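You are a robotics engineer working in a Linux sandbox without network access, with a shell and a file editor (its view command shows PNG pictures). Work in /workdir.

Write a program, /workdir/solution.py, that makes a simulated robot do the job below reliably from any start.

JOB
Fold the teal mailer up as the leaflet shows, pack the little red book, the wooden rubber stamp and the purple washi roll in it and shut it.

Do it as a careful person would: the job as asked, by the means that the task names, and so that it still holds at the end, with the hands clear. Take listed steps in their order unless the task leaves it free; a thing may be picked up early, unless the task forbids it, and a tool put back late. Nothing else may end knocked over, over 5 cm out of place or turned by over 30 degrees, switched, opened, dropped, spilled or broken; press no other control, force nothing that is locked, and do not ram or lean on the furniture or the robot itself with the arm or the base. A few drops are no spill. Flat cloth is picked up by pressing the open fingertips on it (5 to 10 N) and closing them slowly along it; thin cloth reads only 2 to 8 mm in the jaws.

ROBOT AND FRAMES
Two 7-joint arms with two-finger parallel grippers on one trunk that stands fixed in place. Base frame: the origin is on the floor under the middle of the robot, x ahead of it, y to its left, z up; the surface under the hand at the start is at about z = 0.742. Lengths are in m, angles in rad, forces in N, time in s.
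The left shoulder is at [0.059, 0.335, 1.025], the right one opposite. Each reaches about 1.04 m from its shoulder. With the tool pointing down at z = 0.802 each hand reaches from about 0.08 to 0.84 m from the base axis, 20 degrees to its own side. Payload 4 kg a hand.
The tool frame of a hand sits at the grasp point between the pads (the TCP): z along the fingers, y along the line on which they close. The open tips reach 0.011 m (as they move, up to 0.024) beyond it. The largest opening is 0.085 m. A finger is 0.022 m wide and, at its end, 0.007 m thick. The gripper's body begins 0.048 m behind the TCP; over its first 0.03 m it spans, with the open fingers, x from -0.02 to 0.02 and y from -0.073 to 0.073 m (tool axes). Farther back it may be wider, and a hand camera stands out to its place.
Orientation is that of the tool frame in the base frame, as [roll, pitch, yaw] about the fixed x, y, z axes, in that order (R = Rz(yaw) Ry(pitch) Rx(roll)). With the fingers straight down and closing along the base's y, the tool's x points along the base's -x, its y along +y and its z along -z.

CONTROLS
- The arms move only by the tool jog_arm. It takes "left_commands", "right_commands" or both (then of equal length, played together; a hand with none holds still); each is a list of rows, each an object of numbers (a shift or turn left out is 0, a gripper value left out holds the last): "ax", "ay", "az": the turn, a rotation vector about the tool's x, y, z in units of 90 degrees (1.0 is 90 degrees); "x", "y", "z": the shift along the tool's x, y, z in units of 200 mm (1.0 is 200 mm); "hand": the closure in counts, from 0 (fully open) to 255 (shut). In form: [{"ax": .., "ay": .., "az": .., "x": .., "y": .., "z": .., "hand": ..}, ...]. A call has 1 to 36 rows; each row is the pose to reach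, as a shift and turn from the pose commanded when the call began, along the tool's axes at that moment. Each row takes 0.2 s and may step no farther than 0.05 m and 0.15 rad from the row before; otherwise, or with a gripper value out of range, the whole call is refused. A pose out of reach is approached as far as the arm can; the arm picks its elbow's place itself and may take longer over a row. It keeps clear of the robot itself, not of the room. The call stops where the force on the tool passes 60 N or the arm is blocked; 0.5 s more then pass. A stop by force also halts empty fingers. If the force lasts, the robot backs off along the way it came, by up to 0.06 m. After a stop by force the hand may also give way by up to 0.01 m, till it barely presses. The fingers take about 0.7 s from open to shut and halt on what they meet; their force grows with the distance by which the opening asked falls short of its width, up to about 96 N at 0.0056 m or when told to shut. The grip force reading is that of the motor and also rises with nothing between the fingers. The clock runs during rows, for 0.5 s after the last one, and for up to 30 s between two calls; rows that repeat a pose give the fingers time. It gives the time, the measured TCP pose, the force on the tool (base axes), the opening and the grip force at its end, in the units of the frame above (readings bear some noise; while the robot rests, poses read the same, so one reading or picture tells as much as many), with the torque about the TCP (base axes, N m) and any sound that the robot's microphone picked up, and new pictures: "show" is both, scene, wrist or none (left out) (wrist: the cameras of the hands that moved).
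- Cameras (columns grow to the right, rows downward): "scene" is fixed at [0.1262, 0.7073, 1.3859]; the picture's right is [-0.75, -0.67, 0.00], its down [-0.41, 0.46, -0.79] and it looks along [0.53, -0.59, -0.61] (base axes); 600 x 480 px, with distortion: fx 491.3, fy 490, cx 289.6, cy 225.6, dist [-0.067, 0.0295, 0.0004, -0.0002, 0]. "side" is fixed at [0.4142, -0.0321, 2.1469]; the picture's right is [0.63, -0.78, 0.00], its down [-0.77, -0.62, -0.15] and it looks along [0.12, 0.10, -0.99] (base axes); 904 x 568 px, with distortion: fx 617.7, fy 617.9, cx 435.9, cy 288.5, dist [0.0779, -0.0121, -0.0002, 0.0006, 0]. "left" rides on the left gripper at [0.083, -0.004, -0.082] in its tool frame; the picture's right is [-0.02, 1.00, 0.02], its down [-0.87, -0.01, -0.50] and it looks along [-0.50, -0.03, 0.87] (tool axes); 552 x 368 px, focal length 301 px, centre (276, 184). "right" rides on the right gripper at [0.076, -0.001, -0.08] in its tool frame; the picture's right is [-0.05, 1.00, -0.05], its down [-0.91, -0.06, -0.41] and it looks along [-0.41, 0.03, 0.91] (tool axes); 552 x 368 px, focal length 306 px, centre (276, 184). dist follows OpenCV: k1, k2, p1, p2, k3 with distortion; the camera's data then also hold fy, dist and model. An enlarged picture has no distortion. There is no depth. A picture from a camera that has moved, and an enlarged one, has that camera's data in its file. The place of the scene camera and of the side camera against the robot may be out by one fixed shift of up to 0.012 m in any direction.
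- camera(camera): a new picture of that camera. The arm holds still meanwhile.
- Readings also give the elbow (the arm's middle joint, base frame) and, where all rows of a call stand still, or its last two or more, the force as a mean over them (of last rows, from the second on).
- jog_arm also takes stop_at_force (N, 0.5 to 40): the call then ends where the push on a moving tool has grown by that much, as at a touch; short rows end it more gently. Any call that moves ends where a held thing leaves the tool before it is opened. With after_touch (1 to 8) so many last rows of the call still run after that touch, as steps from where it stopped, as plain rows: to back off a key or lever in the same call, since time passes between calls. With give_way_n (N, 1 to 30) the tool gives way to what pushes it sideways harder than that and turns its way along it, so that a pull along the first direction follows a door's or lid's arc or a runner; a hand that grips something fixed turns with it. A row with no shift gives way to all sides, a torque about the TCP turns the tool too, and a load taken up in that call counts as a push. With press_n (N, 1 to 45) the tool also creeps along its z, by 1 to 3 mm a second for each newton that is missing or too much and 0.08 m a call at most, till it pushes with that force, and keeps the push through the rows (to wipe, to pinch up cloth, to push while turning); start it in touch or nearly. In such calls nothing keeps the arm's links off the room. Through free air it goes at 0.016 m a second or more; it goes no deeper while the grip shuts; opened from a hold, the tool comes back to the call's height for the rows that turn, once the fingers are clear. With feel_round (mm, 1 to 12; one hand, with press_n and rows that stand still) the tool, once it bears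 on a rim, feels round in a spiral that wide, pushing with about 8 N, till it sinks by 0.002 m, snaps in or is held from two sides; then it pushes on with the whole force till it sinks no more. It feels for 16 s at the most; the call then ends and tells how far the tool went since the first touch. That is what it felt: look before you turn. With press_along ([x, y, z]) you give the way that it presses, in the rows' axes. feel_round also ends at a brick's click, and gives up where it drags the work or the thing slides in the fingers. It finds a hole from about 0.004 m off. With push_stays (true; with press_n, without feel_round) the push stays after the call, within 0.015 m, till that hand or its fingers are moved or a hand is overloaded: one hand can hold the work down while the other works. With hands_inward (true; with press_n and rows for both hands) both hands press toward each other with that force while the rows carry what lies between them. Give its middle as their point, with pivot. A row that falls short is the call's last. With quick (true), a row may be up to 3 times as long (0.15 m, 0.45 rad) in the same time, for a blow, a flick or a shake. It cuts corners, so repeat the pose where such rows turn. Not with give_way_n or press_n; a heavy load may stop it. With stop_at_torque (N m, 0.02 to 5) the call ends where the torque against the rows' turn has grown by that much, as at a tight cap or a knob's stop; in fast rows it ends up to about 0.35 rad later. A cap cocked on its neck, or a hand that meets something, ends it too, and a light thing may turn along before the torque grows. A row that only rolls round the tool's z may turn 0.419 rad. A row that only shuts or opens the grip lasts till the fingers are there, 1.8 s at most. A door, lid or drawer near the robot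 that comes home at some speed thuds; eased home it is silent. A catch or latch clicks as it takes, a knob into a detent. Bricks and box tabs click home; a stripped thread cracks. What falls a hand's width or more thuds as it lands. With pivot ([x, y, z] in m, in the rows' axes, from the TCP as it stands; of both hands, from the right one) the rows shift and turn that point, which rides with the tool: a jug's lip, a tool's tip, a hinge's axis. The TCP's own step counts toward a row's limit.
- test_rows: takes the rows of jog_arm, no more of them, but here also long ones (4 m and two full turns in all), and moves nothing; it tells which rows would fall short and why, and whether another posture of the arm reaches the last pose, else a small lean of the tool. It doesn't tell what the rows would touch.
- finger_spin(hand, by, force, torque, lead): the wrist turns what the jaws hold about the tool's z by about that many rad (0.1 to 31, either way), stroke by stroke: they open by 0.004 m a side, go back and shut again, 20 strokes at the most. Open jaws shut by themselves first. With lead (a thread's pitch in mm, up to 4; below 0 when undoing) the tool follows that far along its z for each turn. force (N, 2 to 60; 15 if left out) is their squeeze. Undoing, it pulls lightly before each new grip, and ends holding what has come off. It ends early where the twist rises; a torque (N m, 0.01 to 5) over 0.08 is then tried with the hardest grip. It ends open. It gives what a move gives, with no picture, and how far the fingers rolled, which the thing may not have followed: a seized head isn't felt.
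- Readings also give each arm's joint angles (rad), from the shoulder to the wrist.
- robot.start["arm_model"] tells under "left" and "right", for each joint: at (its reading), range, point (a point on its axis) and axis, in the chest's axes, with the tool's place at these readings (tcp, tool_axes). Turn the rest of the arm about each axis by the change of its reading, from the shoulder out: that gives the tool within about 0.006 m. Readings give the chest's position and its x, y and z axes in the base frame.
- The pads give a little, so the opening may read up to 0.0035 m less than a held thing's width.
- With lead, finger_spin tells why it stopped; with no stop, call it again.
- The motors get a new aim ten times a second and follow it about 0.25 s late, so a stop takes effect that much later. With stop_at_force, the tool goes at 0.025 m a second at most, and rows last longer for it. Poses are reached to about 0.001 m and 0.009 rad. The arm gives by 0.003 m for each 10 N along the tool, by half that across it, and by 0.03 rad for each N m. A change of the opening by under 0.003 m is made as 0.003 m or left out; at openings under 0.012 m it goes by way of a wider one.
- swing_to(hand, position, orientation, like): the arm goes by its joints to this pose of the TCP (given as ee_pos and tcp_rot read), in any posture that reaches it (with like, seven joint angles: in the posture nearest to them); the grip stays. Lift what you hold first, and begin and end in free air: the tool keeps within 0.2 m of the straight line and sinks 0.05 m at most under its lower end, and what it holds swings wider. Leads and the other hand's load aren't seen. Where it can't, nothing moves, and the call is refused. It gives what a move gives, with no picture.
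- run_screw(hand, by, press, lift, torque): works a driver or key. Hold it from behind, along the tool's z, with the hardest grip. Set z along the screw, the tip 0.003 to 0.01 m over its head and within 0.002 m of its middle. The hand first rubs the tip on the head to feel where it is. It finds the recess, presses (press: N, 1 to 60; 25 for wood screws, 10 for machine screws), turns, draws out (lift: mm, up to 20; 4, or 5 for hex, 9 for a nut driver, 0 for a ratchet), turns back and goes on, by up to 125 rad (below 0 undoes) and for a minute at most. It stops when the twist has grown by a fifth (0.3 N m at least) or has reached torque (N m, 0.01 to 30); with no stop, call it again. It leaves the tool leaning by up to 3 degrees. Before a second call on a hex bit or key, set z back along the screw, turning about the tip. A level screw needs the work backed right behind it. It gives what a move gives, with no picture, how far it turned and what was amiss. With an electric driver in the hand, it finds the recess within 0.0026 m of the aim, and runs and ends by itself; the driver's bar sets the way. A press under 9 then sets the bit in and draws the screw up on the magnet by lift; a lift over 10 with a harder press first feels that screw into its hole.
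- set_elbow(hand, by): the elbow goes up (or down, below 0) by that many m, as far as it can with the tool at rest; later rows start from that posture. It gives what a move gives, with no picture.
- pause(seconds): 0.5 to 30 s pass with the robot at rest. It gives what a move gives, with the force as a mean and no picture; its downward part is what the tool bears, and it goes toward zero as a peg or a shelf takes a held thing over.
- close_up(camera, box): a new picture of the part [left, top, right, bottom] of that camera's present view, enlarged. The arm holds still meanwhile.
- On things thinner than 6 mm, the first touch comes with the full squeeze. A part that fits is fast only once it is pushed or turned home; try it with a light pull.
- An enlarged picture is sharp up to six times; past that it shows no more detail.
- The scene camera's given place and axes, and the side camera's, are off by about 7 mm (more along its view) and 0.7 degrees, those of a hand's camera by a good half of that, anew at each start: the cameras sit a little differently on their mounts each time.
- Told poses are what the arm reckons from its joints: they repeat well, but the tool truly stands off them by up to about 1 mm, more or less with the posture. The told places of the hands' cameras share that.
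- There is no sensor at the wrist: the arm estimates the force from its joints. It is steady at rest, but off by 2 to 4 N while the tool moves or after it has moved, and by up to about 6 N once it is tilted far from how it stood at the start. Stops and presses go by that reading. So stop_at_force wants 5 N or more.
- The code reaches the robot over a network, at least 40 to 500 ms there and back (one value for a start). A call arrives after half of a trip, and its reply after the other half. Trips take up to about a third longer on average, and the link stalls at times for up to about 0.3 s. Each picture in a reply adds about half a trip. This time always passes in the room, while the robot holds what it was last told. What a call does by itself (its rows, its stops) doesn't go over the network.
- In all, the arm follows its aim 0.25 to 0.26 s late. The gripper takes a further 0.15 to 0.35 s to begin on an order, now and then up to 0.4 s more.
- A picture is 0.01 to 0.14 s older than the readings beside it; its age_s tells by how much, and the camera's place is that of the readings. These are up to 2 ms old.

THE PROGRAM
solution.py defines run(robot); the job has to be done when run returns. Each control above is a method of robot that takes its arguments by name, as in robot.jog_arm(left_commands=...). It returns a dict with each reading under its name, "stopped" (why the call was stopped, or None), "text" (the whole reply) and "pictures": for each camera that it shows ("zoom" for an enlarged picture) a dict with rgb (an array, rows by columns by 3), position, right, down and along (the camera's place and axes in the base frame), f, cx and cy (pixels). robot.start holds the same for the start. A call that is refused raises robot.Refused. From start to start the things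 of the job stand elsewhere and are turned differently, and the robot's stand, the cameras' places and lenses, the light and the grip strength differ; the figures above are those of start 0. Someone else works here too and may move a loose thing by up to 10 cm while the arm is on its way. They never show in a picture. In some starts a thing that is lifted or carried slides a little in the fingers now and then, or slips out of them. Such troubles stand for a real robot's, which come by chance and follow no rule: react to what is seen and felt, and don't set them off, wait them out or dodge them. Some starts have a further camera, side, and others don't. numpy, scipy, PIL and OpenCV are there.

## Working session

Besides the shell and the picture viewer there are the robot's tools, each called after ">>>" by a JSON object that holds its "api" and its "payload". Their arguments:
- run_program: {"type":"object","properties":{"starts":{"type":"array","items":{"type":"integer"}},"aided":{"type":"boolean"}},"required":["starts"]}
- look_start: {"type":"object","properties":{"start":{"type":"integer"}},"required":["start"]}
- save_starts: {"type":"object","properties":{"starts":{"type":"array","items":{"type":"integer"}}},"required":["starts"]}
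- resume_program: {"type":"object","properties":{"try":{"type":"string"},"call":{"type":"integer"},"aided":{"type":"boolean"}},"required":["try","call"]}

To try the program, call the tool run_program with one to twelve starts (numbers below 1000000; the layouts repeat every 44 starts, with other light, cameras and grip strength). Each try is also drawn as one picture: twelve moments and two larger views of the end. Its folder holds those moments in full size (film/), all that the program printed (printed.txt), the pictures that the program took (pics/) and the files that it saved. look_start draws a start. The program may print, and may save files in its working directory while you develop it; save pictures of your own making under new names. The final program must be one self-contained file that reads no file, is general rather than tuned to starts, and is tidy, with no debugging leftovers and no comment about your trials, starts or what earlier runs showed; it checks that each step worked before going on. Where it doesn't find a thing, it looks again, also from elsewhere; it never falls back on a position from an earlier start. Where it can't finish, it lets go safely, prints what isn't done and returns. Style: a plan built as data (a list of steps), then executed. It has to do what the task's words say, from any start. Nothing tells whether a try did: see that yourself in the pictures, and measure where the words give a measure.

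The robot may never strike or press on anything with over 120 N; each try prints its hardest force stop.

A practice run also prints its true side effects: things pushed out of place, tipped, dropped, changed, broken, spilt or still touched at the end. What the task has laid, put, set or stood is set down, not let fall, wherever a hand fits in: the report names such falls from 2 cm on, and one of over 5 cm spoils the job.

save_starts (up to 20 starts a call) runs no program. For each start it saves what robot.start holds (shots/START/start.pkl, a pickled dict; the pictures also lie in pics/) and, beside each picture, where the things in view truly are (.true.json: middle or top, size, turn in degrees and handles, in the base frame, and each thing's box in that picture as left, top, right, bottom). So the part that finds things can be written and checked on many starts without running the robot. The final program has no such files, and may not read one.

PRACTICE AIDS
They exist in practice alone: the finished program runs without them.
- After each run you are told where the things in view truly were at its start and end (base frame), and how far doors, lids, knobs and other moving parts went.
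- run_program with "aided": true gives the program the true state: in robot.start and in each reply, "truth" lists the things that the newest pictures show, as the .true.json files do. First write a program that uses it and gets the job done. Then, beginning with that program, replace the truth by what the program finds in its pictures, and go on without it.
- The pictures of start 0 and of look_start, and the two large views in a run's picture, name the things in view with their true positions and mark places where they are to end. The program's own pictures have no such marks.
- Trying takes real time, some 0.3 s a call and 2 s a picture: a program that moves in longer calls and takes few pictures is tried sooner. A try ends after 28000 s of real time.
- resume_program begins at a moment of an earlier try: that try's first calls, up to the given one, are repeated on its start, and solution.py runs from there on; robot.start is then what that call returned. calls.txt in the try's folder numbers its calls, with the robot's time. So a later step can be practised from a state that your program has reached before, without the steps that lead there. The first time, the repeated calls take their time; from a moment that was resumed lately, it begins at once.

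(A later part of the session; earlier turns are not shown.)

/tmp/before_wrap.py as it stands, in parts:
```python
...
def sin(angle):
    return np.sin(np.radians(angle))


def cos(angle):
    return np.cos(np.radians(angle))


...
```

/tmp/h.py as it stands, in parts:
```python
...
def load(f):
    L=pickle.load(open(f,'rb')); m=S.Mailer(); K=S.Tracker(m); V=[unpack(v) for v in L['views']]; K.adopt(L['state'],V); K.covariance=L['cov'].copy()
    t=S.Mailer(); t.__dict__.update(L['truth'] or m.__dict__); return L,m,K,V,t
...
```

>>> {"api": "run_program", "payload": {"starts": [25,26,27,28,29,30,31,32,33]}}

```text
start 25: the program ran to its end; ended at 676 s after 393 calls; force stops 0; side effects: none; picture: runs/048_start25/film.png
truly, at the start (base frame, m): teal mailer middle [0.446, 0.297, 0.744], turned -77.0 degrees; little red book middle [0.575, -0.17, 0.757], turned -45.0 degrees; teal mailer inside top [0.45, 0.297, 0.746], turned -77.0 degrees; wooden rubber stamp middle [0.504, -0.123, 0.757], turned 11.0 degrees; purple washi roll middle [0.427, -0.131, 0.757], turned -33.0 degrees; order board middle [0.502, -0.149, 0.75], turned -96.0 degrees; folded red t-shirt middle [0.582, -0.377, 0.773]; folded red t-shirt middle [0.588, -0.371, 0.753]; teal mailer front wall middle [0.353, 0.276, 0.744], turned to 0.0 degrees (shut 90.0, open 0.0); teal mailer back wall middle [0.539, 0.318, 0.744], turned to -0.0 degrees (shut 90.0, open 0.0); teal mailer left outer wall middle [0.416, 0.428, 0.744], turned to -0.0 degrees (shut 90.0, open 0.0); teal mailer left back ear middle [0.511, 0.436, 0.744], turned to 0.0 degrees (shut 90.0, open 0.0); teal mailer left front ear middle [0.327, 0.394, 0.744], turned to -0.0 degrees (shut 90.0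, open 0.0); teal mailer left wall top middle [0.407, 0.467, 0.744], turned to 0.0 degrees (shut 90.0, open 0.0); teal mailer right outer wall middle [0.475, 0.165, 0.744], turned to -0.0 degrees (shut 90.0, open 0.0); teal mailer right back ear middle [0.564, 0.199, 0.744], turned to 0.0 degrees (shut 90.0, open 0.0)
truly, at the end (base frame, m): teal mailer middle [0.508, 0.203, 0.744], turned -91.0 degrees; little red book middle [0.512, 0.253, 0.754], turned -5.0 degrees; teal mailer inside top [0.512, 0.203, 0.746], turned -91.0 degrees; wooden rubber stamp middle [0.484, 0.179, 0.754], turned 89.0 degrees; purple washi roll middle [0.535, 0.175, 0.754], turned -4.0 degrees; teal mailer left wall top middle [0.511, 0.298, 0.818], turned to 88.8 degrees (shut 90.0, open 0.0); teal mailer right wall top middle [0.506, 0.108, 0.818], turned to 87.4 degrees (shut 90.0, open 0.0); teal mailer left lid wing middle [0.512, 0.289, 0.788], turned to 92.4 degrees (shut 90.0, open 0.0); teal mailer lid middle [0.509, 0.203, 0.815], turned to 91.5 degrees (shut 90.0, open 0.0); teal mailer left front ear middle [0.478, 0.299, 0.78], turned to 89.5 degrees (shut 90.0, open 0.0); teal mailer right back ear middle [0.538, 0.107, 0.779], turned to 89.5 degrees (shut 90.0, open 0.0); teal mailer left inner wall middle [0.511, 0.294, 0.782], turned to 90.7 degrees (shut 90.0, open 0.0); teal mailer left outer wall middle [0.511, 0.302, 0.781], turned to 89.6 degrees (shut 90.0, open 0.0); teal mailer right outer wall middle [0.506, 0.105, 0.781], turned to 89.6 degrees (shut 90.0, open 0.0); teal mailer right lid wing middle [0.508, 0.118, 0.788], turned to 93.4 degrees (shut 90.0, open 0.0); teal mailer right inner wall middle [0.506, 0.112, 0.782], turned to 92.0 degrees (shut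 90.0, open 0.0)
truly, parts that move: teal mailer front wall turns from 90 (shut) to 0 (open) degrees: 0 at the start, 0 to 161.6 on the way, 89.4 at the end; teal mailer back wall turns from 90 (shut) to 0 (open) degrees: -0 at the start, -0 to 163.2 on the way, 90.8 at the end; teal mailer left outer wall turns from 90 (shut) to 0 (open) degrees: -0 at the start, -0 to 90.4 on the way, 89.6 at the end; teal mailer left back ear turns from 90 (shut) to 0 (open) degrees: 0 at the start, -78.8 to 162.3 on the way, 89.5 at the end; teal mailer left front ear turns from 90 (shut) to 0 (open) degrees: -0 at the start, -78.9 to 172 on the way, 89.5 at the end; teal mailer left wall top turns from 90 (shut) to 0 (open) degrees: 0 at the start, 0 to 99 on the way, 88.8 at the end; teal mailer right outer wall turns from 90 (shut) to 0 (open) degrees: -0 at the start, -0 to 90.4 on the way, 89.6 at the end; teal mailer right back ear turns from 90 (shut) to 0 (open) degrees: 0 at the start, -78.8 to 162.7 on the way, 89.5 at the end
The mailer is folded, packed and shut.

start 26: the program ran to its end; ended at 690 s after 402 calls; force stops 0; side effects: none; picture: runs/048_start26/film.png
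truly, at the start (base frame, m): teal mailer middle [0.413, 0.16, 0.743], turned -127.0 degrees; little red book middle [0.472, -0.267, 0.755], turned -158.0 degrees; teal mailer inside top [0.416, 0.158, 0.745], turned -127.0 degrees; wooden rubber stamp middle [0.38, -0.25, 0.756], turned 30.0 degrees; purple washi roll middle [0.322, -0.217, 0.756], turned 159.0 degrees; teal mailer back wall middle [0.489, 0.103, 0.743], turned to -0.0 degrees (shut 90.0, open 0.0); teal mailer left back ear middle [0.561, 0.201, 0.743], turned to 0.0 degrees (shut 90.0, open 0.0); teal mailer lid middle [0.564, 0.046, 0.743], turned to -0.0 degrees (shut 90.0, open 0.0); teal mailer left lid wing middle [0.633, 0.138, 0.743], turned to 0.0 degrees (shut 90.0, open 0.0); teal mailer left outer wall middle [0.494, 0.268, 0.743], turned to -0.0 degrees (shut 90.0, open 0.0); teal mailer left wall top middle [0.518, 0.3, 0.743], turned to 0.0 degrees (shut 90.0, open 0.0); teal mailer right back ear middle [0.415, 0.007, 0.743], turned to 0.0 degrees (shut 90.0, open 0.0); teal mailer left inner wall middle [0.541, 0.331, 0.743], turned to 0.0 degrees (shut 90.0, open 0.0); teal mailer tuck flap middle [0.636, -0.008, 0.743], turned to -0.0 degrees (shut 90.0, open 0.0); teal mailer right lid wing middle [0.495, -0.045, 0.743], turned to 0.0 degrees (shut 90.0, open 0.0); teal mailer front wall middle [0.337, 0.217, 0.743], turned to 0.0 degrees (shut 90.0, open 0.0)
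truly, at the end (base frame, m): teal mailer middle [0.54, 0.201, 0.743], turned -87.0 degrees; little red book middle [0.538, 0.255, 0.752], turned 0.0 degrees; teal mailer inside top [0.544, 0.201, 0.745], turned -87.0 degrees; wooden rubber stamp middle [0.521, 0.175, 0.753], turned 93.0 degrees; purple washi roll middle [0.559, 0.175, 0.763], turned -170.0 degrees; teal mailer left wall top middle [0.536, 0.296, 0.816], turned to 89.8 degrees (shut 90.0, open 0.0); teal mailer right wall top middle [0.545, 0.106, 0.816], turned to 89.8 degrees (shut 90.0, open 0.0); teal mailer left lid wing middle [0.537, 0.287, 0.789], turned to 92.9 degrees (shut 90.0, open 0.0); teal mailer lid middle [0.541, 0.201, 0.816], turned to 89.4 degrees (shut 90.0, open 0.0); teal mailer left front ear middle [0.503, 0.295, 0.779], turned to 89.5 degrees (shut 90.0, open 0.0); teal mailer right back ear middle [0.577, 0.108, 0.778], turned to 89.5 degrees (shut 90.0, open 0.0); teal mailer left inner wall middle [0.536, 0.293, 0.78], turned to 89.7 degrees (shut 90.0, open 0.0); teal mailer left outer wall middle [0.535, 0.3, 0.78], turned to 89.6 degrees (shut 90.0, open 0.0); teal mailer right outer wall middle [0.545, 0.103, 0.78], turned to 89.6 degrees (shut 90.0, open 0.0); teal mailer right lid wing middle [0.545, 0.116, 0.789], turned to 93.4 degrees (shut 90.0, open 0.0); teal mailer right inner wall middle [0.544, 0.11, 0.78], turned to 89.7 degrees (shut 90.0, open 0.0)
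truly, parts that move: teal mailer back wall turns from 90 (shut) to 0 (open) degrees: -0 at the start, -0 to 150.9 on the way, 90.9 at the end; teal mailer left back ear turns from 90 (shut) to 0 (open) degrees: 0 at the start, -32.5 to 160.6 on the way, 89.5 at the end; teal mailer lid turns from 90 (shut) to 0 (open) degrees: -0 at the start, -2.7 to 91.5 on the way, 89.4 at the end; teal mailer left lid wing turns from 90 (shut) to 0 (open) degrees: 0 at the start, -0.2 to 159.1 on the way, 92.9 at the end; teal mailer left outer wall turns from 90 (shut) to 0 (open) degrees: -0 at the start, -0 to 90.4 on the way, 89.6 at the end; teal mailer left wall top turns from 90 (shut) to 0 (open) degrees: 0 at the start, 0 to 99.2 on the way, 89.8 at the end; teal mailer right back ear turns from 90 (shut) to 0 (open) degrees: 0 at the start, -32.5 to 160.3 on the way, 89.5 at the end; teal mailer left inner wall turns from 90 (shut) to 0 (open) degrees: 0 at the start, 0 to 100.7 on the way, 89.7 at the end
The mailer is folded, packed and shut.

start 27: the program ran to its end; ended at 723 s after 381 calls; force stops 0; side effects: none; picture: runs/048_start27/film.png
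truly, at the start (base frame, m): teal mailer middle [0.339, 0.202, 0.742], turned -77.0 degrees; little red book middle [0.598, -0.184, 0.754], turned -82.0 degrees; teal mailer inside top [0.343, 0.203, 0.743], turned -77.0 degrees; wooden rubber stamp middle [0.486, -0.208, 0.755], turned -157.0 degrees; purple washi roll middle [0.396, -0.204, 0.755], turned -24.0 degrees; order board middle [0.498, -0.189, 0.747], turned -82.0 degrees; teal mailer right lid wing middle [0.548, 0.132, 0.742], turned to 0.0 degrees (shut 90.0, open 0.0); teal mailer lid middle [0.523, 0.244, 0.742], turned to -0.0 degrees (shut 90.0, open 0.0); teal mailer right back ear middle [0.457, 0.104, 0.742], turned to 0.0 degrees (shut 90.0, open 0.0); teal mailer back wall middle [0.432, 0.223, 0.742], turned to -0.0 degrees (shut 90.0, open 0.0); teal mailer tuck flap middle [0.611, 0.264, 0.742], turned to -0.0 degrees (shut 90.0, open 0.0); folded red t-shirt middle [0.717, -0.351, 0.77]; folded red t-shirt middle [0.716, -0.343, 0.75]; teal mailer right inner wall middle [0.386, -0.007, 0.742], turned to 0.0 degrees (shut 90.0, open 0.0); teal mailer left lid wing middle [0.498, 0.355, 0.742], turned to 0.0 degrees (shut 90.0, open 0.0); teal mailer right outer wall middle [0.368, 0.07, 0.742], turned to -0.0 degrees (shut 90.0, open 0.0)
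truly, at the end (base frame, m): teal mailer middle [0.497, 0.201, 0.742], turned -90.0 degrees; little red book middle [0.499, 0.248, 0.751], turned 178.0 degrees; teal mailer inside top [0.501, 0.201, 0.743], turned -90.0 degrees; wooden rubber stamp middle [0.473, 0.174, 0.752], turned -90.0 degrees; purple washi roll middle [0.521, 0.172, 0.752], turned 6.0 degrees; teal mailer left wall top middle [0.497, 0.296, 0.815], turned to 88.9 degrees (shut 90.0, open 0.0); teal mailer right wall top middle [0.497, 0.105, 0.815], turned to 86.0 degrees (shut 90.0, open 0.0); teal mailer left lid wing middle [0.499, 0.285, 0.785], turned to 94.3 degrees (shut 90.0, open 0.0); teal mailer right back ear middle [0.529, 0.105, 0.777], turned to 89.5 degrees (shut 90.0, open 0.0); teal mailer lid middle [0.498, 0.201, 0.812], turned to 91.5 degrees (shut 90.0, open 0.0); teal mailer left front ear middle [0.464, 0.296, 0.777], turned to 89.5 degrees (shut 90.0, open 0.0); teal mailer left inner wall middle [0.497, 0.292, 0.779], turned to 90.5 degrees (shut 90.0, open 0.0); teal mailer left outer wall middle [0.497, 0.299, 0.779], turned to 89.6 degrees (shut 90.0, open 0.0); teal mailer right outer wall middle [0.497, 0.102, 0.779], turned to 89.6 degrees (shut 90.0, open 0.0); teal mailer right lid wing middle [0.499, 0.115, 0.785], turned to 93.9 degrees (shut 90.0, open 0.0); teal mailer right inner wall middle [0.497, 0.109, 0.779], turned to 93.5 degrees (shut 90.0, open 0.0)
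truly, parts that move: teal mailer right lid wing turns from 90 (shut) to 0 (open) degrees: 0 at the start, 0 to 160.4 on the way, 93.9 at the end; teal mailer lid turns from 90 (shut) to 0 (open) degrees: -0 at the start, -26.4 to 91.5 on the way, 91.5 at the end; teal mailer right back ear turns from 90 (shut) to 0 (open) degrees: 0 at the start, -78.8 to 163.6 on the way, 89.5 at the end; teal mailer back wall turns from 90 (shut) to 0 (open) degrees: -0 at the start, -0 to 163.1 on the way, 90.8 at the end; teal mailer tuck flap turns from 90 (shut) to 0 (open) degrees: -0 at the start, -0.7 to 118.3 on the way, 88.1 at the end; teal mailer right inner wall turns from 90 (shut) to 0 (open) degrees: 0 at the start, 0 to 110.5 on the way, 93.5 at the end; teal mailer left lid wing turns from 90 (shut) to 0 (open) degrees: 0 at the start, 0 to 161.2 on the way, 94.3 at the end; teal mailer right outer wall turns from 90 (shut) to 0 (open) degrees: -0 at the start, -0 to 90.4 on the way, 89.6 at the end
The mailer is folded, packed and shut.

start 28: the program ran to its end; ended at 673 s after 382 calls; force stops 0; side effects: none; picture: runs/048_start28/film.png
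truly, at the start (base frame, m): teal mailer middle [0.508, 0.346, 0.751], turned -78.0 degrees; little red book middle [0.57, -0.074, 0.763], turned 138.0 degrees; teal mailer inside top [0.512, 0.347, 0.752], turned -78.0 degrees; wooden rubber stamp middle [0.479, -0.096, 0.764], turned 123.0 degrees; purple washi roll middle [0.395, -0.086, 0.764], turned -5.0 degrees; teal mailer left back ear middle [0.575, 0.485, 0.751], turned to 0.0 degrees (shut 90.0, open 0.0); teal mailer left outer wall middle [0.48, 0.478, 0.751], turned to -0.0 degrees (shut 90.0, open 0.0); teal mailer left wall top middle [0.472, 0.517, 0.751], turned to 0.0 degrees (shut 90.0, open 0.0); teal mailer left lid wing middle [0.67, 0.497, 0.751], turned to 0.0 degrees (shut 90.0, open 0.0); teal mailer left inner wall middle [0.464, 0.556, 0.751], turned to 0.0 degrees (shut 90.0, open 0.0); teal mailer back wall middle [0.602, 0.366, 0.751], turned to -0.0 degrees (shut 90.0, open 0.0); order board middle [0.485, -0.075, 0.757], turned -89.0 degrees; teal mailer lid middle [0.694, 0.386, 0.751], turned to -0.0 degrees (shut 90.0, open 0.0); teal mailer left front ear middle [0.391, 0.446, 0.751], turned to -0.0 degrees (shut 90.0, open 0.0); teal mailer front wall middle [0.415, 0.327, 0.751], turned to 0.0 degrees (shut 90.0, open 0.0); teal mailer tuck flap middle [0.782, 0.404, 0.751], turned to -0.0 degrees (shut 90.0, open 0.0)
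truly, at the end (base frame, m): teal mailer middle [0.503, 0.209, 0.751], turned -90.0 degrees; little red book middle [0.507, 0.252, 0.76], turned 178.0 degrees; teal mailer inside top [0.507, 0.209, 0.752], turned -90.0 degrees; wooden rubber stamp middle [0.481, 0.182, 0.761], turned -91.0 degrees; purple washi roll middle [0.53, 0.179, 0.76], turned 25.0 degrees; teal mailer left wall top middle [0.503, 0.304, 0.824], turned to 87.7 degrees (shut 90.0, open 0.0); teal mailer right wall top middle [0.502, 0.114, 0.824], turned to 87.4 degrees (shut 90.0, open 0.0); teal mailer left lid wing middle [0.505, 0.295, 0.794], turned to 92.5 degrees (shut 90.0, open 0.0); teal mailer lid middle [0.503, 0.209, 0.822], turned to 91.5 degrees (shut 90.0, open 0.0); teal mailer left front ear middle [0.471, 0.304, 0.786], turned to 89.5 degrees (shut 90.0, open 0.0); teal mailer right back ear middle [0.534, 0.114, 0.786], turned to 89.5 degrees (shut 90.0, open 0.0); teal mailer left inner wall middle [0.503, 0.3, 0.788], turned to 91.7 degrees (shut 90.0, open 0.0); teal mailer left outer wall middle [0.503, 0.307, 0.788], turned to 89.6 degrees (shut 90.0, open 0.0); teal mailer right outer wall middle [0.502, 0.11, 0.788], turned to 89.6 degrees (shut 90.0, open 0.0); teal mailer right lid wing middle [0.504, 0.124, 0.794], turned to 93.9 degrees (shut 90.0, open 0.0); teal mailer left back ear middle [0.535, 0.304, 0.786], turned to 89.5 degrees (shut 90.0, open 0.0)
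truly, parts that move: teal mailer left back ear turns from 90 (shut) to 0 (open) degrees: 0 at the start, -78.8 to 167.3 on the way, 89.5 at the end; teal mailer left outer wall turns from 90 (shut) to 0 (open) degrees: -0 at the start, -0 to 90.4 on the way, 89.6 at the end; teal mailer left wall top turns from 90 (shut) to 0 (open) degrees: 0 at the start, 0 to 99.1 on the way, 87.7 at the end; teal mailer left lid wing turns from 90 (shut) to 0 (open) degrees: 0 at the start, 0 to 158.3 on the way, 92.5 at the end; teal mailer left inner wall turns from 90 (shut) to 0 (open) degrees: 0 at the start, 0 to 105.1 on the way, 91.7 at the end; teal mailer back wall turns from 90 (shut) to 0 (open) degrees: -0 at the start, -0 to 163.1 on the way, 90.8 at the end; teal mailer lid turns from 90 (shut) to 0 (open) degrees: -0 at the start, -26.4 to 91.5 on the way, 91.5 at the end; teal mailer left front ear turns from 90 (shut) to 0 (open) degrees: -0 at the start, -78.8 to 171.9 on the way, 89.5 at the end
The mailer is folded, packed and shut.

start 29: the program ran to its end; ended at 668 s after 394 calls; force stops 0; side effects: none; picture: runs/048_start29/film.png
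truly, at the start (base frame, m): teal mailer middle [0.485, 0.314, 0.74], turned -82.0 degrees; little red book middle [0.62, -0.065, 0.752], turned 26.0 degrees; teal mailer inside top [0.489, 0.314, 0.741], turned -82.0 degrees; wooden rubber stamp middle [0.546, -0.1, 0.753], turned -51.0 degrees; purple washi roll middle [0.472, -0.06, 0.752], turned 144.0 degrees; teal mailer front wall middle [0.391, 0.3, 0.74], turned to 0.0 degrees (shut 90.0, open 0.0); order board middle [0.541, -0.074, 0.746], turned -84.0 degrees; teal mailer right outer wall middle [0.505, 0.18, 0.74], turned to -0.0 degrees (shut 90.0, open 0.0); teal mailer right front ear middle [0.41, 0.18, 0.74], turned to -0.0 degrees (shut 90.0, open 0.0); teal mailer back wall middle [0.58, 0.327, 0.74], turned to -0.0 degrees (shut 90.0, open 0.0); teal mailer right inner wall middle [0.516, 0.102, 0.74], turned to 0.0 degrees (shut 90.0, open 0.0); teal mailer right wall top middle [0.51, 0.141, 0.74], turned to 0.0 degrees (shut 90.0, open 0.0); teal mailer right back ear middle [0.596, 0.207, 0.74], turned to 0.0 degrees (shut 90.0, open 0.0); teal mailer left front ear middle [0.375, 0.42, 0.74], turned to -0.0 degrees (shut 90.0, open 0.0); teal mailer left outer wall middle [0.466, 0.447, 0.74], turned to -0.0 degrees (shut 90.0, open 0.0); teal mailer left back ear middle [0.561, 0.447, 0.74], turned to 0.0 degrees (shut 90.0, open 0.0)
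truly, at the end (base frame, m): teal mailer middle [0.499, 0.221, 0.74], turned -90.0 degrees; little red book middle [0.503, 0.271, 0.749], turned 177.0 degrees; teal mailer inside top [0.503, 0.221, 0.741], turned -90.0 degrees; wooden rubber stamp middle [0.474, 0.195, 0.75], turned 90.0 degrees; purple washi roll middle [0.526, 0.193, 0.749], turned 173.0 degrees; teal mailer left wall top middle [0.499, 0.316, 0.813], turned to 86.6 degrees (shut 90.0, open 0.0); teal mailer right wall top middle [0.498, 0.126, 0.813], turned to 85.9 degrees (shut 90.0, open 0.0); teal mailer left lid wing middle [0.501, 0.307, 0.783], turned to 92.2 degrees (shut 90.0, open 0.0); teal mailer right back ear middle [0.53, 0.126, 0.775], turned to 89.5 degrees (shut 90.0, open 0.0); teal mailer lid middle [0.499, 0.221, 0.811], turned to 91.5 degrees (shut 90.0, open 0.0); teal mailer left front ear middle [0.467, 0.316, 0.775], turned to 89.5 degrees (shut 90.0, open 0.0); teal mailer left inner wall middle [0.499, 0.312, 0.777], turned to 92.8 degrees (shut 90.0, open 0.0); teal mailer left outer wall middle [0.499, 0.32, 0.777], turned to 89.6 degrees (shut 90.0, open 0.0); teal mailer right outer wall middle [0.498, 0.122, 0.777], turned to 89.6 degrees (shut 90.0, open 0.0); teal mailer right lid wing middle [0.5, 0.136, 0.783], turned to 93.9 degrees (shut 90.0, open 0.0); teal mailer right inner wall middle [0.498, 0.13, 0.778], turned to 93.5 degrees (shut 90.0, open 0.0)
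truly, parts that move: teal mailer front wall turns from 90 (shut) to 0 (open) degrees: 0 at the start, 0 to 161.5 on the way, 89.4 at the end; teal mailer right outer wall turns from 90 (shut) to 0 (open) degrees: -0 at the start, -0 to 90.4 on the way, 89.6 at the end; teal mailer right front ear turns from 90 (shut) to 0 (open) degrees: -0 at the start, -78.7 to 171.9 on the way, 89.5 at the end; teal mailer back wall turns from 90 (shut) to 0 (open) degrees: -0 at the start, -0 to 162.9 on the way, 90.8 at the end; teal mailer right inner wall turns from 90 (shut) to 0 (open) degrees: 0 at the start, 0 to 111.1 on the way, 93.5 at the end; teal mailer right wall top turns from 90 (shut) to 0 (open) degrees: 0 at the start, -0.2 to 99.1 on the way, 85.9 at the end; teal mailer right back ear turns from 90 (shut) to 0 (open) degrees: 0 at the start, -78.8 to 164.7 on the way, 89.5 at the end; teal mailer left front ear turns from 90 (shut) to 0 (open) degrees: -0 at the start, -78.7 to 172 on the way, 89.5 at the end
The mailer is folded, packed and shut.

start 30: the program ran to its end; ended at 696 s after 380 calls; force stops 0; side effects: none; picture: runs/048_start30/film.png
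truly, at the start (base frame, m): teal mailer middle [0.397, 0.23, 0.745], turned -97.0 degrees; little red book middle [0.55, -0.203, 0.757], turned -171.0 degrees; teal mailer inside top [0.401, 0.229, 0.746], turned -97.0 degrees; wooden rubber stamp middle [0.405, -0.202, 0.758], turned -96.0 degrees; purple washi roll middle [0.476, -0.214, 0.757], turned -24.0 degrees; teal mailer left lid wing middle [0.598, 0.321, 0.745], turned to 0.0 degrees (shut 90.0, open 0.0); teal mailer left back ear middle [0.504, 0.339, 0.745], turned to 0.0 degrees (shut 90.0, open 0.0); teal mailer lid middle [0.585, 0.207, 0.745], turned to -0.0 degrees (shut 90.0, open 0.0); order board middle [0.474, -0.206, 0.75], turned -82.0 degrees; teal mailer back wall middle [0.492, 0.218, 0.745], turned to -0.0 degrees (shut 90.0, open 0.0); teal mailer tuck flap middle [0.674, 0.197, 0.745], turned to -0.0 degrees (shut 90.0, open 0.0); teal mailer left outer wall middle [0.412, 0.364, 0.745], turned to -0.0 degrees (shut 90.0, open 0.0); teal mailer left wall top middle [0.417, 0.403, 0.745], turned to 0.0 degrees (shut 90.0, open 0.0); teal mailer right lid wing middle [0.571, 0.094, 0.745], turned to 0.0 degrees (shut 90.0, open 0.0); teal mailer left inner wall middle [0.422, 0.442, 0.745], turned to 0.0 degrees (shut 90.0, open 0.0); teal mailer right back ear middle [0.476, 0.098, 0.745], turned to 0.0 degrees (shut 90.0, open 0.0)
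truly, at the end (base frame, m): teal mailer middle [0.504, 0.201, 0.745], turned -89.0 degrees; little red book middle [0.508, 0.249, 0.754], turned -1.0 degrees; teal mailer inside top [0.508, 0.201, 0.746], turned -89.0 degrees; wooden rubber stamp middle [0.482, 0.174, 0.755], turned -89.0 degrees; purple washi roll middle [0.533, 0.173, 0.754], turned 7.0 degrees; teal mailer left wall top middle [0.503, 0.297, 0.818], turned to 89.2 degrees (shut 90.0, open 0.0); teal mailer right wall top middle [0.505, 0.106, 0.818], turned to 86.3 degrees (shut 90.0, open 0.0); teal mailer left lid wing middle [0.505, 0.287, 0.788], turned to 93.6 degrees (shut 90.0, open 0.0); teal mailer right back ear middle [0.537, 0.107, 0.78], turned to 89.5 degrees (shut 90.0, open 0.0); teal mailer lid middle [0.505, 0.201, 0.815], turned to 91.5 degrees (shut 90.0, open 0.0); teal mailer left front ear middle [0.47, 0.296, 0.78], turned to 89.5 degrees (shut 90.0, open 0.0); teal mailer left inner wall middle [0.503, 0.293, 0.782], turned to 90.2 degrees (shut 90.0, open 0.0); teal mailer left outer wall middle [0.503, 0.3, 0.782], turned to 89.6 degrees (shut 90.0, open 0.0); teal mailer right outer wall middle [0.505, 0.103, 0.782], turned to 89.6 degrees (shut 90.0, open 0.0); teal mailer right lid wing middle [0.507, 0.116, 0.788], turned to 94.3 degrees (shut 90.0, open 0.0); teal mailer right inner wall middle [0.505, 0.11, 0.782], turned to 93.1 degrees (shut 90.0, open 0.0)
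truly, parts that move: teal mailer left lid wing turns from 90 (shut) to 0 (open) degrees: 0 at the start, 0 to 160.1 on the way, 93.6 at the end; teal mailer left back ear turns from 90 (shut) to 0 (open) degrees: 0 at the start, -78.8 to 165.9 on the way, 89.5 at the end; teal mailer lid turns from 90 (shut) to 0 (open) degrees: -0 at the start, -26.6 to 91.5 on the way, 91.5 at the end; teal mailer back wall turns from 90 (shut) to 0 (open) degrees: -0 at the start, -0 to 163.2 on the way, 90.8 at the end; teal mailer tuck flap turns from 90 (shut) to 0 (open) degrees: -0 at the start, -2.2 to 117.7 on the way, 88.2 at the end; teal mailer left outer wall turns from 90 (shut) to 0 (open) degrees: -0 at the start, -0 to 90.4 on the way, 89.6 at the end; teal mailer left wall top turns from 90 (shut) to 0 (open) degrees: 0 at the start, 0 to 98.9 on the way, 89.2 at the end; teal mailer right lid wing turns from 90 (shut) to 0 (open) degrees: 0 at the start, 0 to 161.1 on the way, 94.3 at the end
The mailer is folded, packed and shut.

start 31: the program ran to its end; ended at 640 s after 383 calls; force stops 0; side effects: none; picture: runs/048_start31/film.png
truly, at the start (base frame, m): teal mailer middle [0.409, 0.224, 0.746], turned -84.0 degrees; little red book middle [0.599, -0.098, 0.759], turned 100.0 degrees; teal mailer inside top [0.413, 0.225, 0.747], turned -84.0 degrees; wooden rubber stamp middle [0.537, -0.132, 0.759], turned 103.0 degrees; purple washi roll middle [0.455, -0.096, 0.759], turned -22.0 degrees; teal mailer left lid wing middle [0.585, 0.358, 0.746], turned to 0.0 degrees (shut 90.0, open 0.0); teal mailer left back ear middle [0.49, 0.355, 0.746], turned to 0.0 degrees (shut 90.0, open 0.0); order board middle [0.532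, -0.109, 0.752], turned -86.0 degrees; teal mailer left outer wall middle [0.395, 0.359, 0.746], turned to -0.0 degrees (shut 90.0, open 0.0); teal mailer left wall top middle [0.391, 0.398, 0.746], turned to 0.0 degrees (shut 90.0, open 0.0); teal mailer lid middle [0.597, 0.244, 0.746], turned to -0.0 degrees (shut 90.0, open 0.0); teal mailer back wall middle [0.504, 0.234, 0.746], turned to -0.0 degrees (shut 90.0, open 0.0); teal mailer left inner wall middle [0.387, 0.437, 0.746], turned to 0.0 degrees (shut 90.0, open 0.0); teal mailer tuck flap middle [0.687, 0.254, 0.746], turned to -0.0 degrees (shut 90.0, open 0.0); teal mailer right inner wall middle [0.431, 0.011, 0.746], turned to 0.0 degrees (shut 90.0, open 0.0); folded red t-shirt middle [0.728, -0.294, 0.774]
truly, at the end (base frame, m): teal mailer middle [0.509, 0.197, 0.746], turned -89.0 degrees; little red book middle [0.513, 0.244, 0.755], turned -2.0 degrees; teal mailer inside top [0.513, 0.197, 0.747], turned -89.0 degrees; wooden rubber stamp middle [0.486, 0.169, 0.756], turned 90.0 degrees; purple washi roll middle [0.536, 0.166, 0.755], turned 13.0 degrees; teal mailer left wall top middle [0.508, 0.292, 0.819], turned to 85.8 degrees (shut 90.0, open 0.0); teal mailer right wall top middle [0.51, 0.102, 0.819], turned to 87.3 degrees (shut 90.0, open 0.0); teal mailer left lid wing middle [0.51, 0.283, 0.789], turned to 92.7 degrees (shut 90.0, open 0.0); teal mailer right back ear middle [0.542, 0.102, 0.781], turned to 89.5 degrees (shut 90.0, open 0.0); teal mailer lid middle [0.509, 0.197, 0.816], turned to 91.5 degrees (shut 90.0, open 0.0); teal mailer left front ear middle [0.475, 0.292, 0.781], turned to 89.5 degrees (shut 90.0, open 0.0); teal mailer left inner wall middle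 [0.508, 0.289, 0.783], turned to 93.7 degrees (shut 90.0, open 0.0); teal mailer left outer wall middle [0.508, 0.296, 0.783], turned to 89.6 degrees (shut 90.0, open 0.0); teal mailer right outer wall middle [0.51, 0.099, 0.783], turned to 89.6 degrees (shut 90.0, open 0.0); teal mailer right lid wing middle [0.511, 0.112, 0.789], turned to 93.5 degrees (shut 90.0, open 0.0); teal mailer right inner wall middle [0.51, 0.106, 0.783], turned to 92.1 degrees (shut 90.0, open 0.0)
truly, parts that move: teal mailer left lid wing turns from 90 (shut) to 0 (open) degrees: 0 at the start, 0 to 158.9 on the way, 92.7 at the end; teal mailer left back ear turns from 90 (shut) to 0 (open) degrees: 0 at the start, -78.8 to 163.5 on the way, 89.5 at the end; teal mailer left outer wall turns from 90 (shut) to 0 (open) degrees: -0 at the start, -0 to 90.4 on the way, 89.6 at the end; teal mailer left wall top turns from 90 (shut) to 0 (open) degrees: 0 at the start, 0 to 99.2 on the way, 85.8 at the end; teal mailer lid turns from 90 (shut) to 0 (open) degrees: -0 at the start, -26.3 to 91.5 on the way, 91.5 at the end; teal mailer back wall turns from 90 (shut) to 0 (open) degrees: -0 at the start, -0 to 163.1 on the way, 90.8 at the end; teal mailer left inner wall turns from 90 (shut) to 0 (open) degrees: 0 at the start, 0 to 109.3 on the way, 93.7 at the end; teal mailer tuck flap turns from 90 (shut) to 0 (open) degrees: -0 at the start, -1.2 to 119.4 on the way, 88.2 at the end
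The mailer is folded, packed and shut.

start 32: the program ran to its end; ended at 817 s after 382 calls; force stops 0; side effects: none; picture: runs/048_start32/film.png
truly, at the start (base frame, m): teal mailer middle [0.384, 0.321, 0.748], turned -76.0 degrees; little red book middle [0.528, -0.076, 0.76], turned 138.0 degrees; teal mailer inside top [0.388, 0.322, 0.749], turned -76.0 degrees; wooden rubber stamp middle [0.449, -0.054, 0.761], turned 78.0 degrees; purple washi roll middle [0.382, -0.074, 0.761], turned 116.0 degrees; order board middle [0.452, -0.067, 0.753], turned -90.0 degrees; teal mailer back wall middle [0.477, 0.344, 0.748], turned to -0.0 degrees (shut 90.0, open 0.0); teal mailer left back ear middle [0.446, 0.461, 0.748], turned to 0.0 degrees (shut 90.0, open 0.0); teal mailer lid middle [0.568, 0.366, 0.748], turned to -0.0 degrees (shut 90.0, open 0.0); teal mailer left lid wing middle [0.54, 0.477, 0.748], turned to 0.0 degrees (shut 90.0, open 0.0); teal mailer left outer wall middle [0.351, 0.452, 0.748], turned to -0.0 degrees (shut 90.0, open 0.0); folded red t-shirt middle [0.629, -0.271, 0.776]; teal mailer right back ear middle [0.504, 0.225, 0.748], turned to 0.0 degrees (shut 90.0, open 0.0); teal mailer right lid wing middle [0.595, 0.255, 0.748], turned to 0.0 degrees (shut 90.0, open 0.0); folded red t-shirt middle [0.635, -0.264, 0.756]; teal mailer left wall top middle [0.342, 0.49, 0.748], turned to 0.0 degrees (shut 90.0, open 0.0)
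truly, at the end (base frame, m): teal mailer middle [0.494, 0.23, 0.748], turned -91.0 degrees; little red book middle [0.498, 0.274, 0.757], turned 179.0 degrees; teal mailer inside top [0.498, 0.23, 0.749], turned -91.0 degrees; wooden rubber stamp middle [0.471, 0.203, 0.758], turned 90.0 degrees; purple washi roll middle [0.52, 0.201, 0.758], turned 145.0 degrees; teal mailer left wall top middle [0.495, 0.325, 0.821], turned to 88.3 degrees (shut 90.0, open 0.0); teal mailer right wall top middle [0.493, 0.135, 0.821], turned to 86.2 degrees (shut 90.0, open 0.0); teal mailer left lid wing middle [0.496, 0.316, 0.791], turned to 93.2 degrees (shut 90.0, open 0.0); teal mailer right back ear middle [0.525, 0.135, 0.783], turned to 89.5 degrees (shut 90.0, open 0.0); teal mailer lid middle [0.494, 0.23, 0.819], turned to 91.5 degrees (shut 90.0, open 0.0); teal mailer left front ear middle [0.462, 0.326, 0.783], turned to 89.5 degrees (shut 90.0, open 0.0); teal mailer left inner wall middle [0.495, 0.322, 0.785], turned to 91.1 degrees (shut 90.0, open 0.0); teal mailer left outer wall middle [0.495, 0.329, 0.785], turned to 89.6 degrees (shut 90.0, open 0.0); teal mailer right outer wall middle [0.493, 0.132, 0.785], turned to 89.6 degrees (shut 90.0, open 0.0); teal mailer right lid wing middle [0.495, 0.146, 0.791], turned to 95.0 degrees (shut 90.0, open 0.0); teal mailer right inner wall middle [0.493, 0.139, 0.785], turned to 93.2 degrees (shut 90.0, open 0.0)
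truly, parts that move: teal mailer back wall turns from 90 (shut) to 0 (open) degrees: -0 at the start, -0 to 163.2 on the way, 90.8 at the end; teal mailer left back ear turns from 90 (shut) to 0 (open) degrees: 0 at the start, -78.8 to 164.3 on the way, 89.5 at the end; teal mailer lid turns from 90 (shut) to 0 (open) degrees: -0 at the start, -26.5 to 91.5 on the way, 91.5 at the end; teal mailer left lid wing turns from 90 (shut) to 0 (open) degrees: 0 at the start, -0.1 to 158.6 on the way, 93.2 at the end; teal mailer left outer wall turns from 90 (shut) to 0 (open) degrees: -0 at the start, -0 to 90.4 on the way, 89.6 at the end; teal mailer right back ear turns from 90 (shut) to 0 (open) degrees: 0 at the start, -78.8 to 163.9 on the way, 89.5 at the end; teal mailer right lid wing turns from 90 (shut) to 0 (open) degrees: 0 at the start, 0 to 161.7 on the way, 95 at the end; teal mailer left wall top turns from 90 (shut) to 0 (open) degrees: 0 at the start, 0 to 99.1 on the way, 88.3 at the end
The mailer is folded, packed and shut.

start 33: the program ran to its end; ended at 649 s after 325 calls; force stops 0; side effects: none; picture: runs/048_start33/film.png
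truly, at the start (base frame, m): teal mailer middle [0.356, 0.245, 0.742], turned -74.0 degrees; little red book middle [0.342, -0.292, 0.755], turned -105.0 degrees; teal mailer inside top [0.36, 0.246, 0.744], turned -74.0 degrees; wooden rubber stamp middle [0.348, -0.203, 0.756], turned 76.0 degrees; purple washi roll middle [0.331, -0.11, 0.755], turned 81.0 degrees; teal mailer lid middle [0.539, 0.295, 0.742], turned to -0.0 degrees (shut 90.0, open 0.0); teal mailer tuck flap middle [0.626, 0.32, 0.742], turned to -0.0 degrees (shut 90.0, open 0.0); teal mailer back wall middle [0.449, 0.27, 0.742], turned to -0.0 degrees (shut 90.0, open 0.0); teal mailer right lid wing middle [0.569, 0.185, 0.742], turned to 0.0 degrees (shut 90.0, open 0.0); teal mailer left lid wing middle [0.508, 0.405, 0.742], turned to 0.0 degrees (shut 90.0, open 0.0); folded red t-shirt middle [0.579, -0.34, 0.771]; teal mailer right back ear middle [0.48, 0.153, 0.742], turned to 0.0 degrees (shut 90.0, open 0.0); folded red t-shirt middle [0.58, -0.331, 0.751]; teal mailer left back ear middle [0.414, 0.387, 0.742], turned to 0.0 degrees (shut 90.0, open 0.0); order board middle [0.329, -0.21, 0.748], turned 180.0 degrees; teal mailer right inner wall middle [0.414, 0.038, 0.742], turned to 0.0 degrees (shut 90.0, open 0.0)
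truly, at the end (base frame, m): teal mailer middle [0.49, 0.2, 0.742], turned -90.0 degrees; little red book middle [0.496, 0.249, 0.751], turned 177.0 degrees; teal mailer inside top [0.494, 0.2, 0.744], turned -90.0 degrees; wooden rubber stamp middle [0.468, 0.174, 0.752], turned 90.0 degrees; purple washi roll middle [0.331, -0.107, 0.755], turned 81.0 degrees; teal mailer left lid wing middle [0.558, 0.315, 0.872], turned to -0.0 degrees (shut 90.0, open 0.0); teal mailer left wall top middle [0.49, 0.295, 0.815], turned to 88.2 degrees (shut 90.0, open 0.0); order board middle [0.329, -0.207, 0.748], turned 180.0 degrees; teal mailer left outer wall middle [0.49, 0.299, 0.779], turned to 89.6 degrees (shut 90.0, open 0.0); teal mailer left inner wall middle [0.49, 0.292, 0.779], turned to 91.3 degrees (shut 90.0, open 0.0); teal mailer left back ear middle [0.523, 0.295, 0.778], turned to 89.5 degrees (shut 90.0, open 0.0); teal mailer left front ear middle [0.457, 0.295, 0.778], turned to 89.5 degrees (shut 90.0, open 0.0); teal mailer tuck flap middle [0.57, 0.2, 0.961], turned to 0.6 degrees (shut 90.0, open 0.0); teal mailer lid middle [0.558, 0.2, 0.872], turned to -7.5 degrees (shut 90.0, open 0.0); teal mailer right wall top middle [0.491, 0.105, 0.815], turned to 87.0 degrees (shut 90.0, open 0.0); teal mailer right front ear middle [0.458, 0.105, 0.778], turned to 89.5 degrees (shut 90.0, open 0.0)
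truly, parts that move: teal mailer lid turns from 90 (shut) to 0 (open) degrees: -0 at the start, -26.5 to 29.2 on the way, -7.5 at the end; teal mailer tuck flap turns from 90 (shut) to 0 (open) degrees: -0 at the start, -0.1 to 0.7 on the way, 0.6 at the end; teal mailer back wall turns from 90 (shut) to 0 (open) degrees: -0 at the start, -0 to 163.2 on the way, 89.4 at the end; teal mailer right lid wing turns from 90 (shut) to 0 (open) degrees: 0 at the start, 0 to 0.6 on the way, 0.6 at the end; teal mailer left lid wing turns from 90 (shut) to 0 (open) degrees: 0 at the start, 0 to 6.3 on the way, -0 at the end; teal mailer right back ear turns from 90 (shut) to 0 (open) degrees: 0 at the start, -78.8 to 163.2 on the way, 89.5 at the end; teal mailer left back ear turns from 90 (shut) to 0 (open) degrees: 0 at the start, -78.8 to 164.5 on the way, 89.5 at the end; teal mailer right inner wall turns from 90 (shut) to 0 (open) degrees: 0 at the start, 0 to 108.1 on the way, 92.5 at the end
Could not pack the washi roll: the roll could not be carried to the box.
Not done: pack the washi roll; take hold of the lid; fold the right wing in; change hands; fold the left wing in; fold the tuck flap in; change hands; tuck the flap in; press the lid home.
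```

```bash
cd /workdir && tail -32 runs/048_start33/calls.txt | awk '{printf "%s:%s:%s ",$1,$2,$4}'; echo; python3 - <<'E'
import glob
from PIL import Image
fs=sorted(glob.glob('runs/048_start33/pics/*right.png'))[-6:]; print(fs)
fs=[fs[0],fs[1],fs[-1]]+sorted(glob.glob('runs/048_start33/film/*.png'))[0:1]+sorted(glob.glob('runs/048_start33/film/*.png'))[-2:]
W=Image.new('RGB',(1560,760))
for i,f in enumerate(fs): W.paste(Image.open(f).convert('RGB').resize((520,347 if i<3 else 413)),((i%3)*520,(i//3)*347))
W.save('/tmp/a.png')
E
```

```text
294:584.1:jog_arm 295:586.1:jog_arm 296:589.4:jog_arm 297:590.4:jog_arm 298:592.4:jog_arm 299:592.7:camera 300:594.4:jog_arm 301:596.7:jog_arm 302:600.0:jog_arm 303:601.1:jog_arm 304:602.6:jog_arm 305:603.0:camera 306:604.6:jog_arm 307:606.8:jog_arm 308:610.0:jog_arm 309:611.0:jog_arm 310:612.4:jog_arm 311:612.8:camera 312:614.4:jog_arm 313:616.5:jog_arm 314:619.7:jog_arm 315:620.7:jog_arm 316:622.7:jog_arm 317:623.0:camera 318:624.6:jog_arm 319:626.7:jog_arm 320:630.0:jog_arm 321:631.0:jog_arm 322:633.4:jog_arm 323:639.8:jog_arm 324:642.2:jog_arm 325:648.7:jog_arm 
['runs/048_start33/pics/336_right.png', 'runs/048_start33/pics/338_right.png', 'runs/048_start33/pics/344_right.png', 'runs/048_start33/pics/351_right.png', 'runs/048_start33/pics/357_right.png', 'runs/048_start33/pics/363_right.png']
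```

View /tmp/a.png

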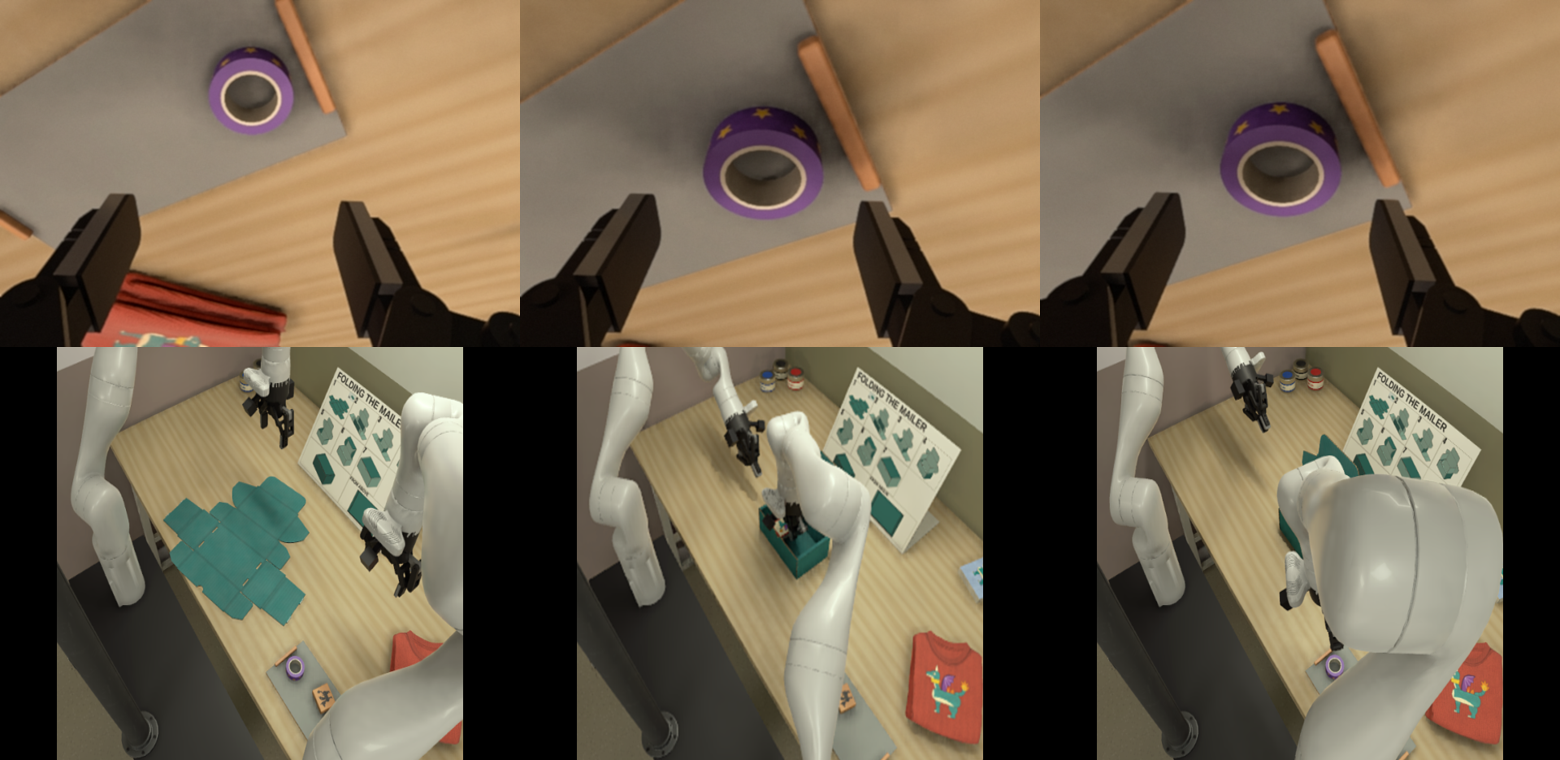

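```bash
cd /workdir && python3 - <<'E'
import glob,json,numpy as np
rows=[]
for d in sorted(glob.glob('shots/*'),key=lambda p:int(p.split('/')[-1])):
    T={}
    for f in glob.glob(d+'/**/*.true.json',recursive=True):
        j=json.load(open(f)); j=j if isinstance(j,list) else next(v for v in j.values() if isinstance(v,list))
        for t in j: T[t['name']]=t
    N=['little red book','wooden rubber stamp','purple washi roll']
    if 'order board' not in T or any(n not in T for n in N): continue
    b=T['order board']; P=np.array([T[n]['centre'] for n in N])*1000; m=P.mean(0)
    v=np.linalg.svd((P-m)[:,:2])[2][0]; yaw=np.degrees(np.arctan2(v[1],v[0]))
    a=np.radians(b['yaw']+90); L,W=sorted(b['size'][:2])[::-1]
    edge=(b['centre'][1]+L/2*abs(np.sin(a))+W/2*abs(np.cos(a)))*1000
    rows.append([L*1000,W*1000,(b['foot_top_z'][1]-b['foot_top_z'][0])*1000,*[(T[n]['foot_top_z'][1]-b['foot_top_z'][0])*1000 for n in N],(yaw-b['yaw'])%180-90,edge-m[1],P[:,1].max()-m[1],np.linalg.norm(m[:2]-np.array(b['centre'][:2])*1000)])
R=np.array(rows); np.set_printoptions(precision=1,suppress=True,linewidth=160)
print(len(R),'L W H book stamp roll yawerr edge-mean max-mean middle_err'); print(R.min(0)); print(R.mean(0)); print(R.max(0))
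E
grep -h " take R" runs/0[34]*/log.txt | grep -v " g[0-9]" | awk '{gsub(/\)/,"",$6); z=int($6); if(z>12&&z<27)c[z]++} END{for(k in c)printf "%s:%s ",k,c[k]; print ""}'
```

```text
19 L W H book stamp roll yawerr edge-mean max-mean middle_err
[259.  116.   13.   21.   22.   21.  -10.4  45.9   2.    1.1]
[277.4 126.1  14.2  21.9  23.2  22.3  -1.7  70.1  13.2   9. ]
[303.  134.   15.   23.   24.   24.   11.2  86.   23.3  21.2]
13:3 14:2 17:6 18:5 19:1 
```

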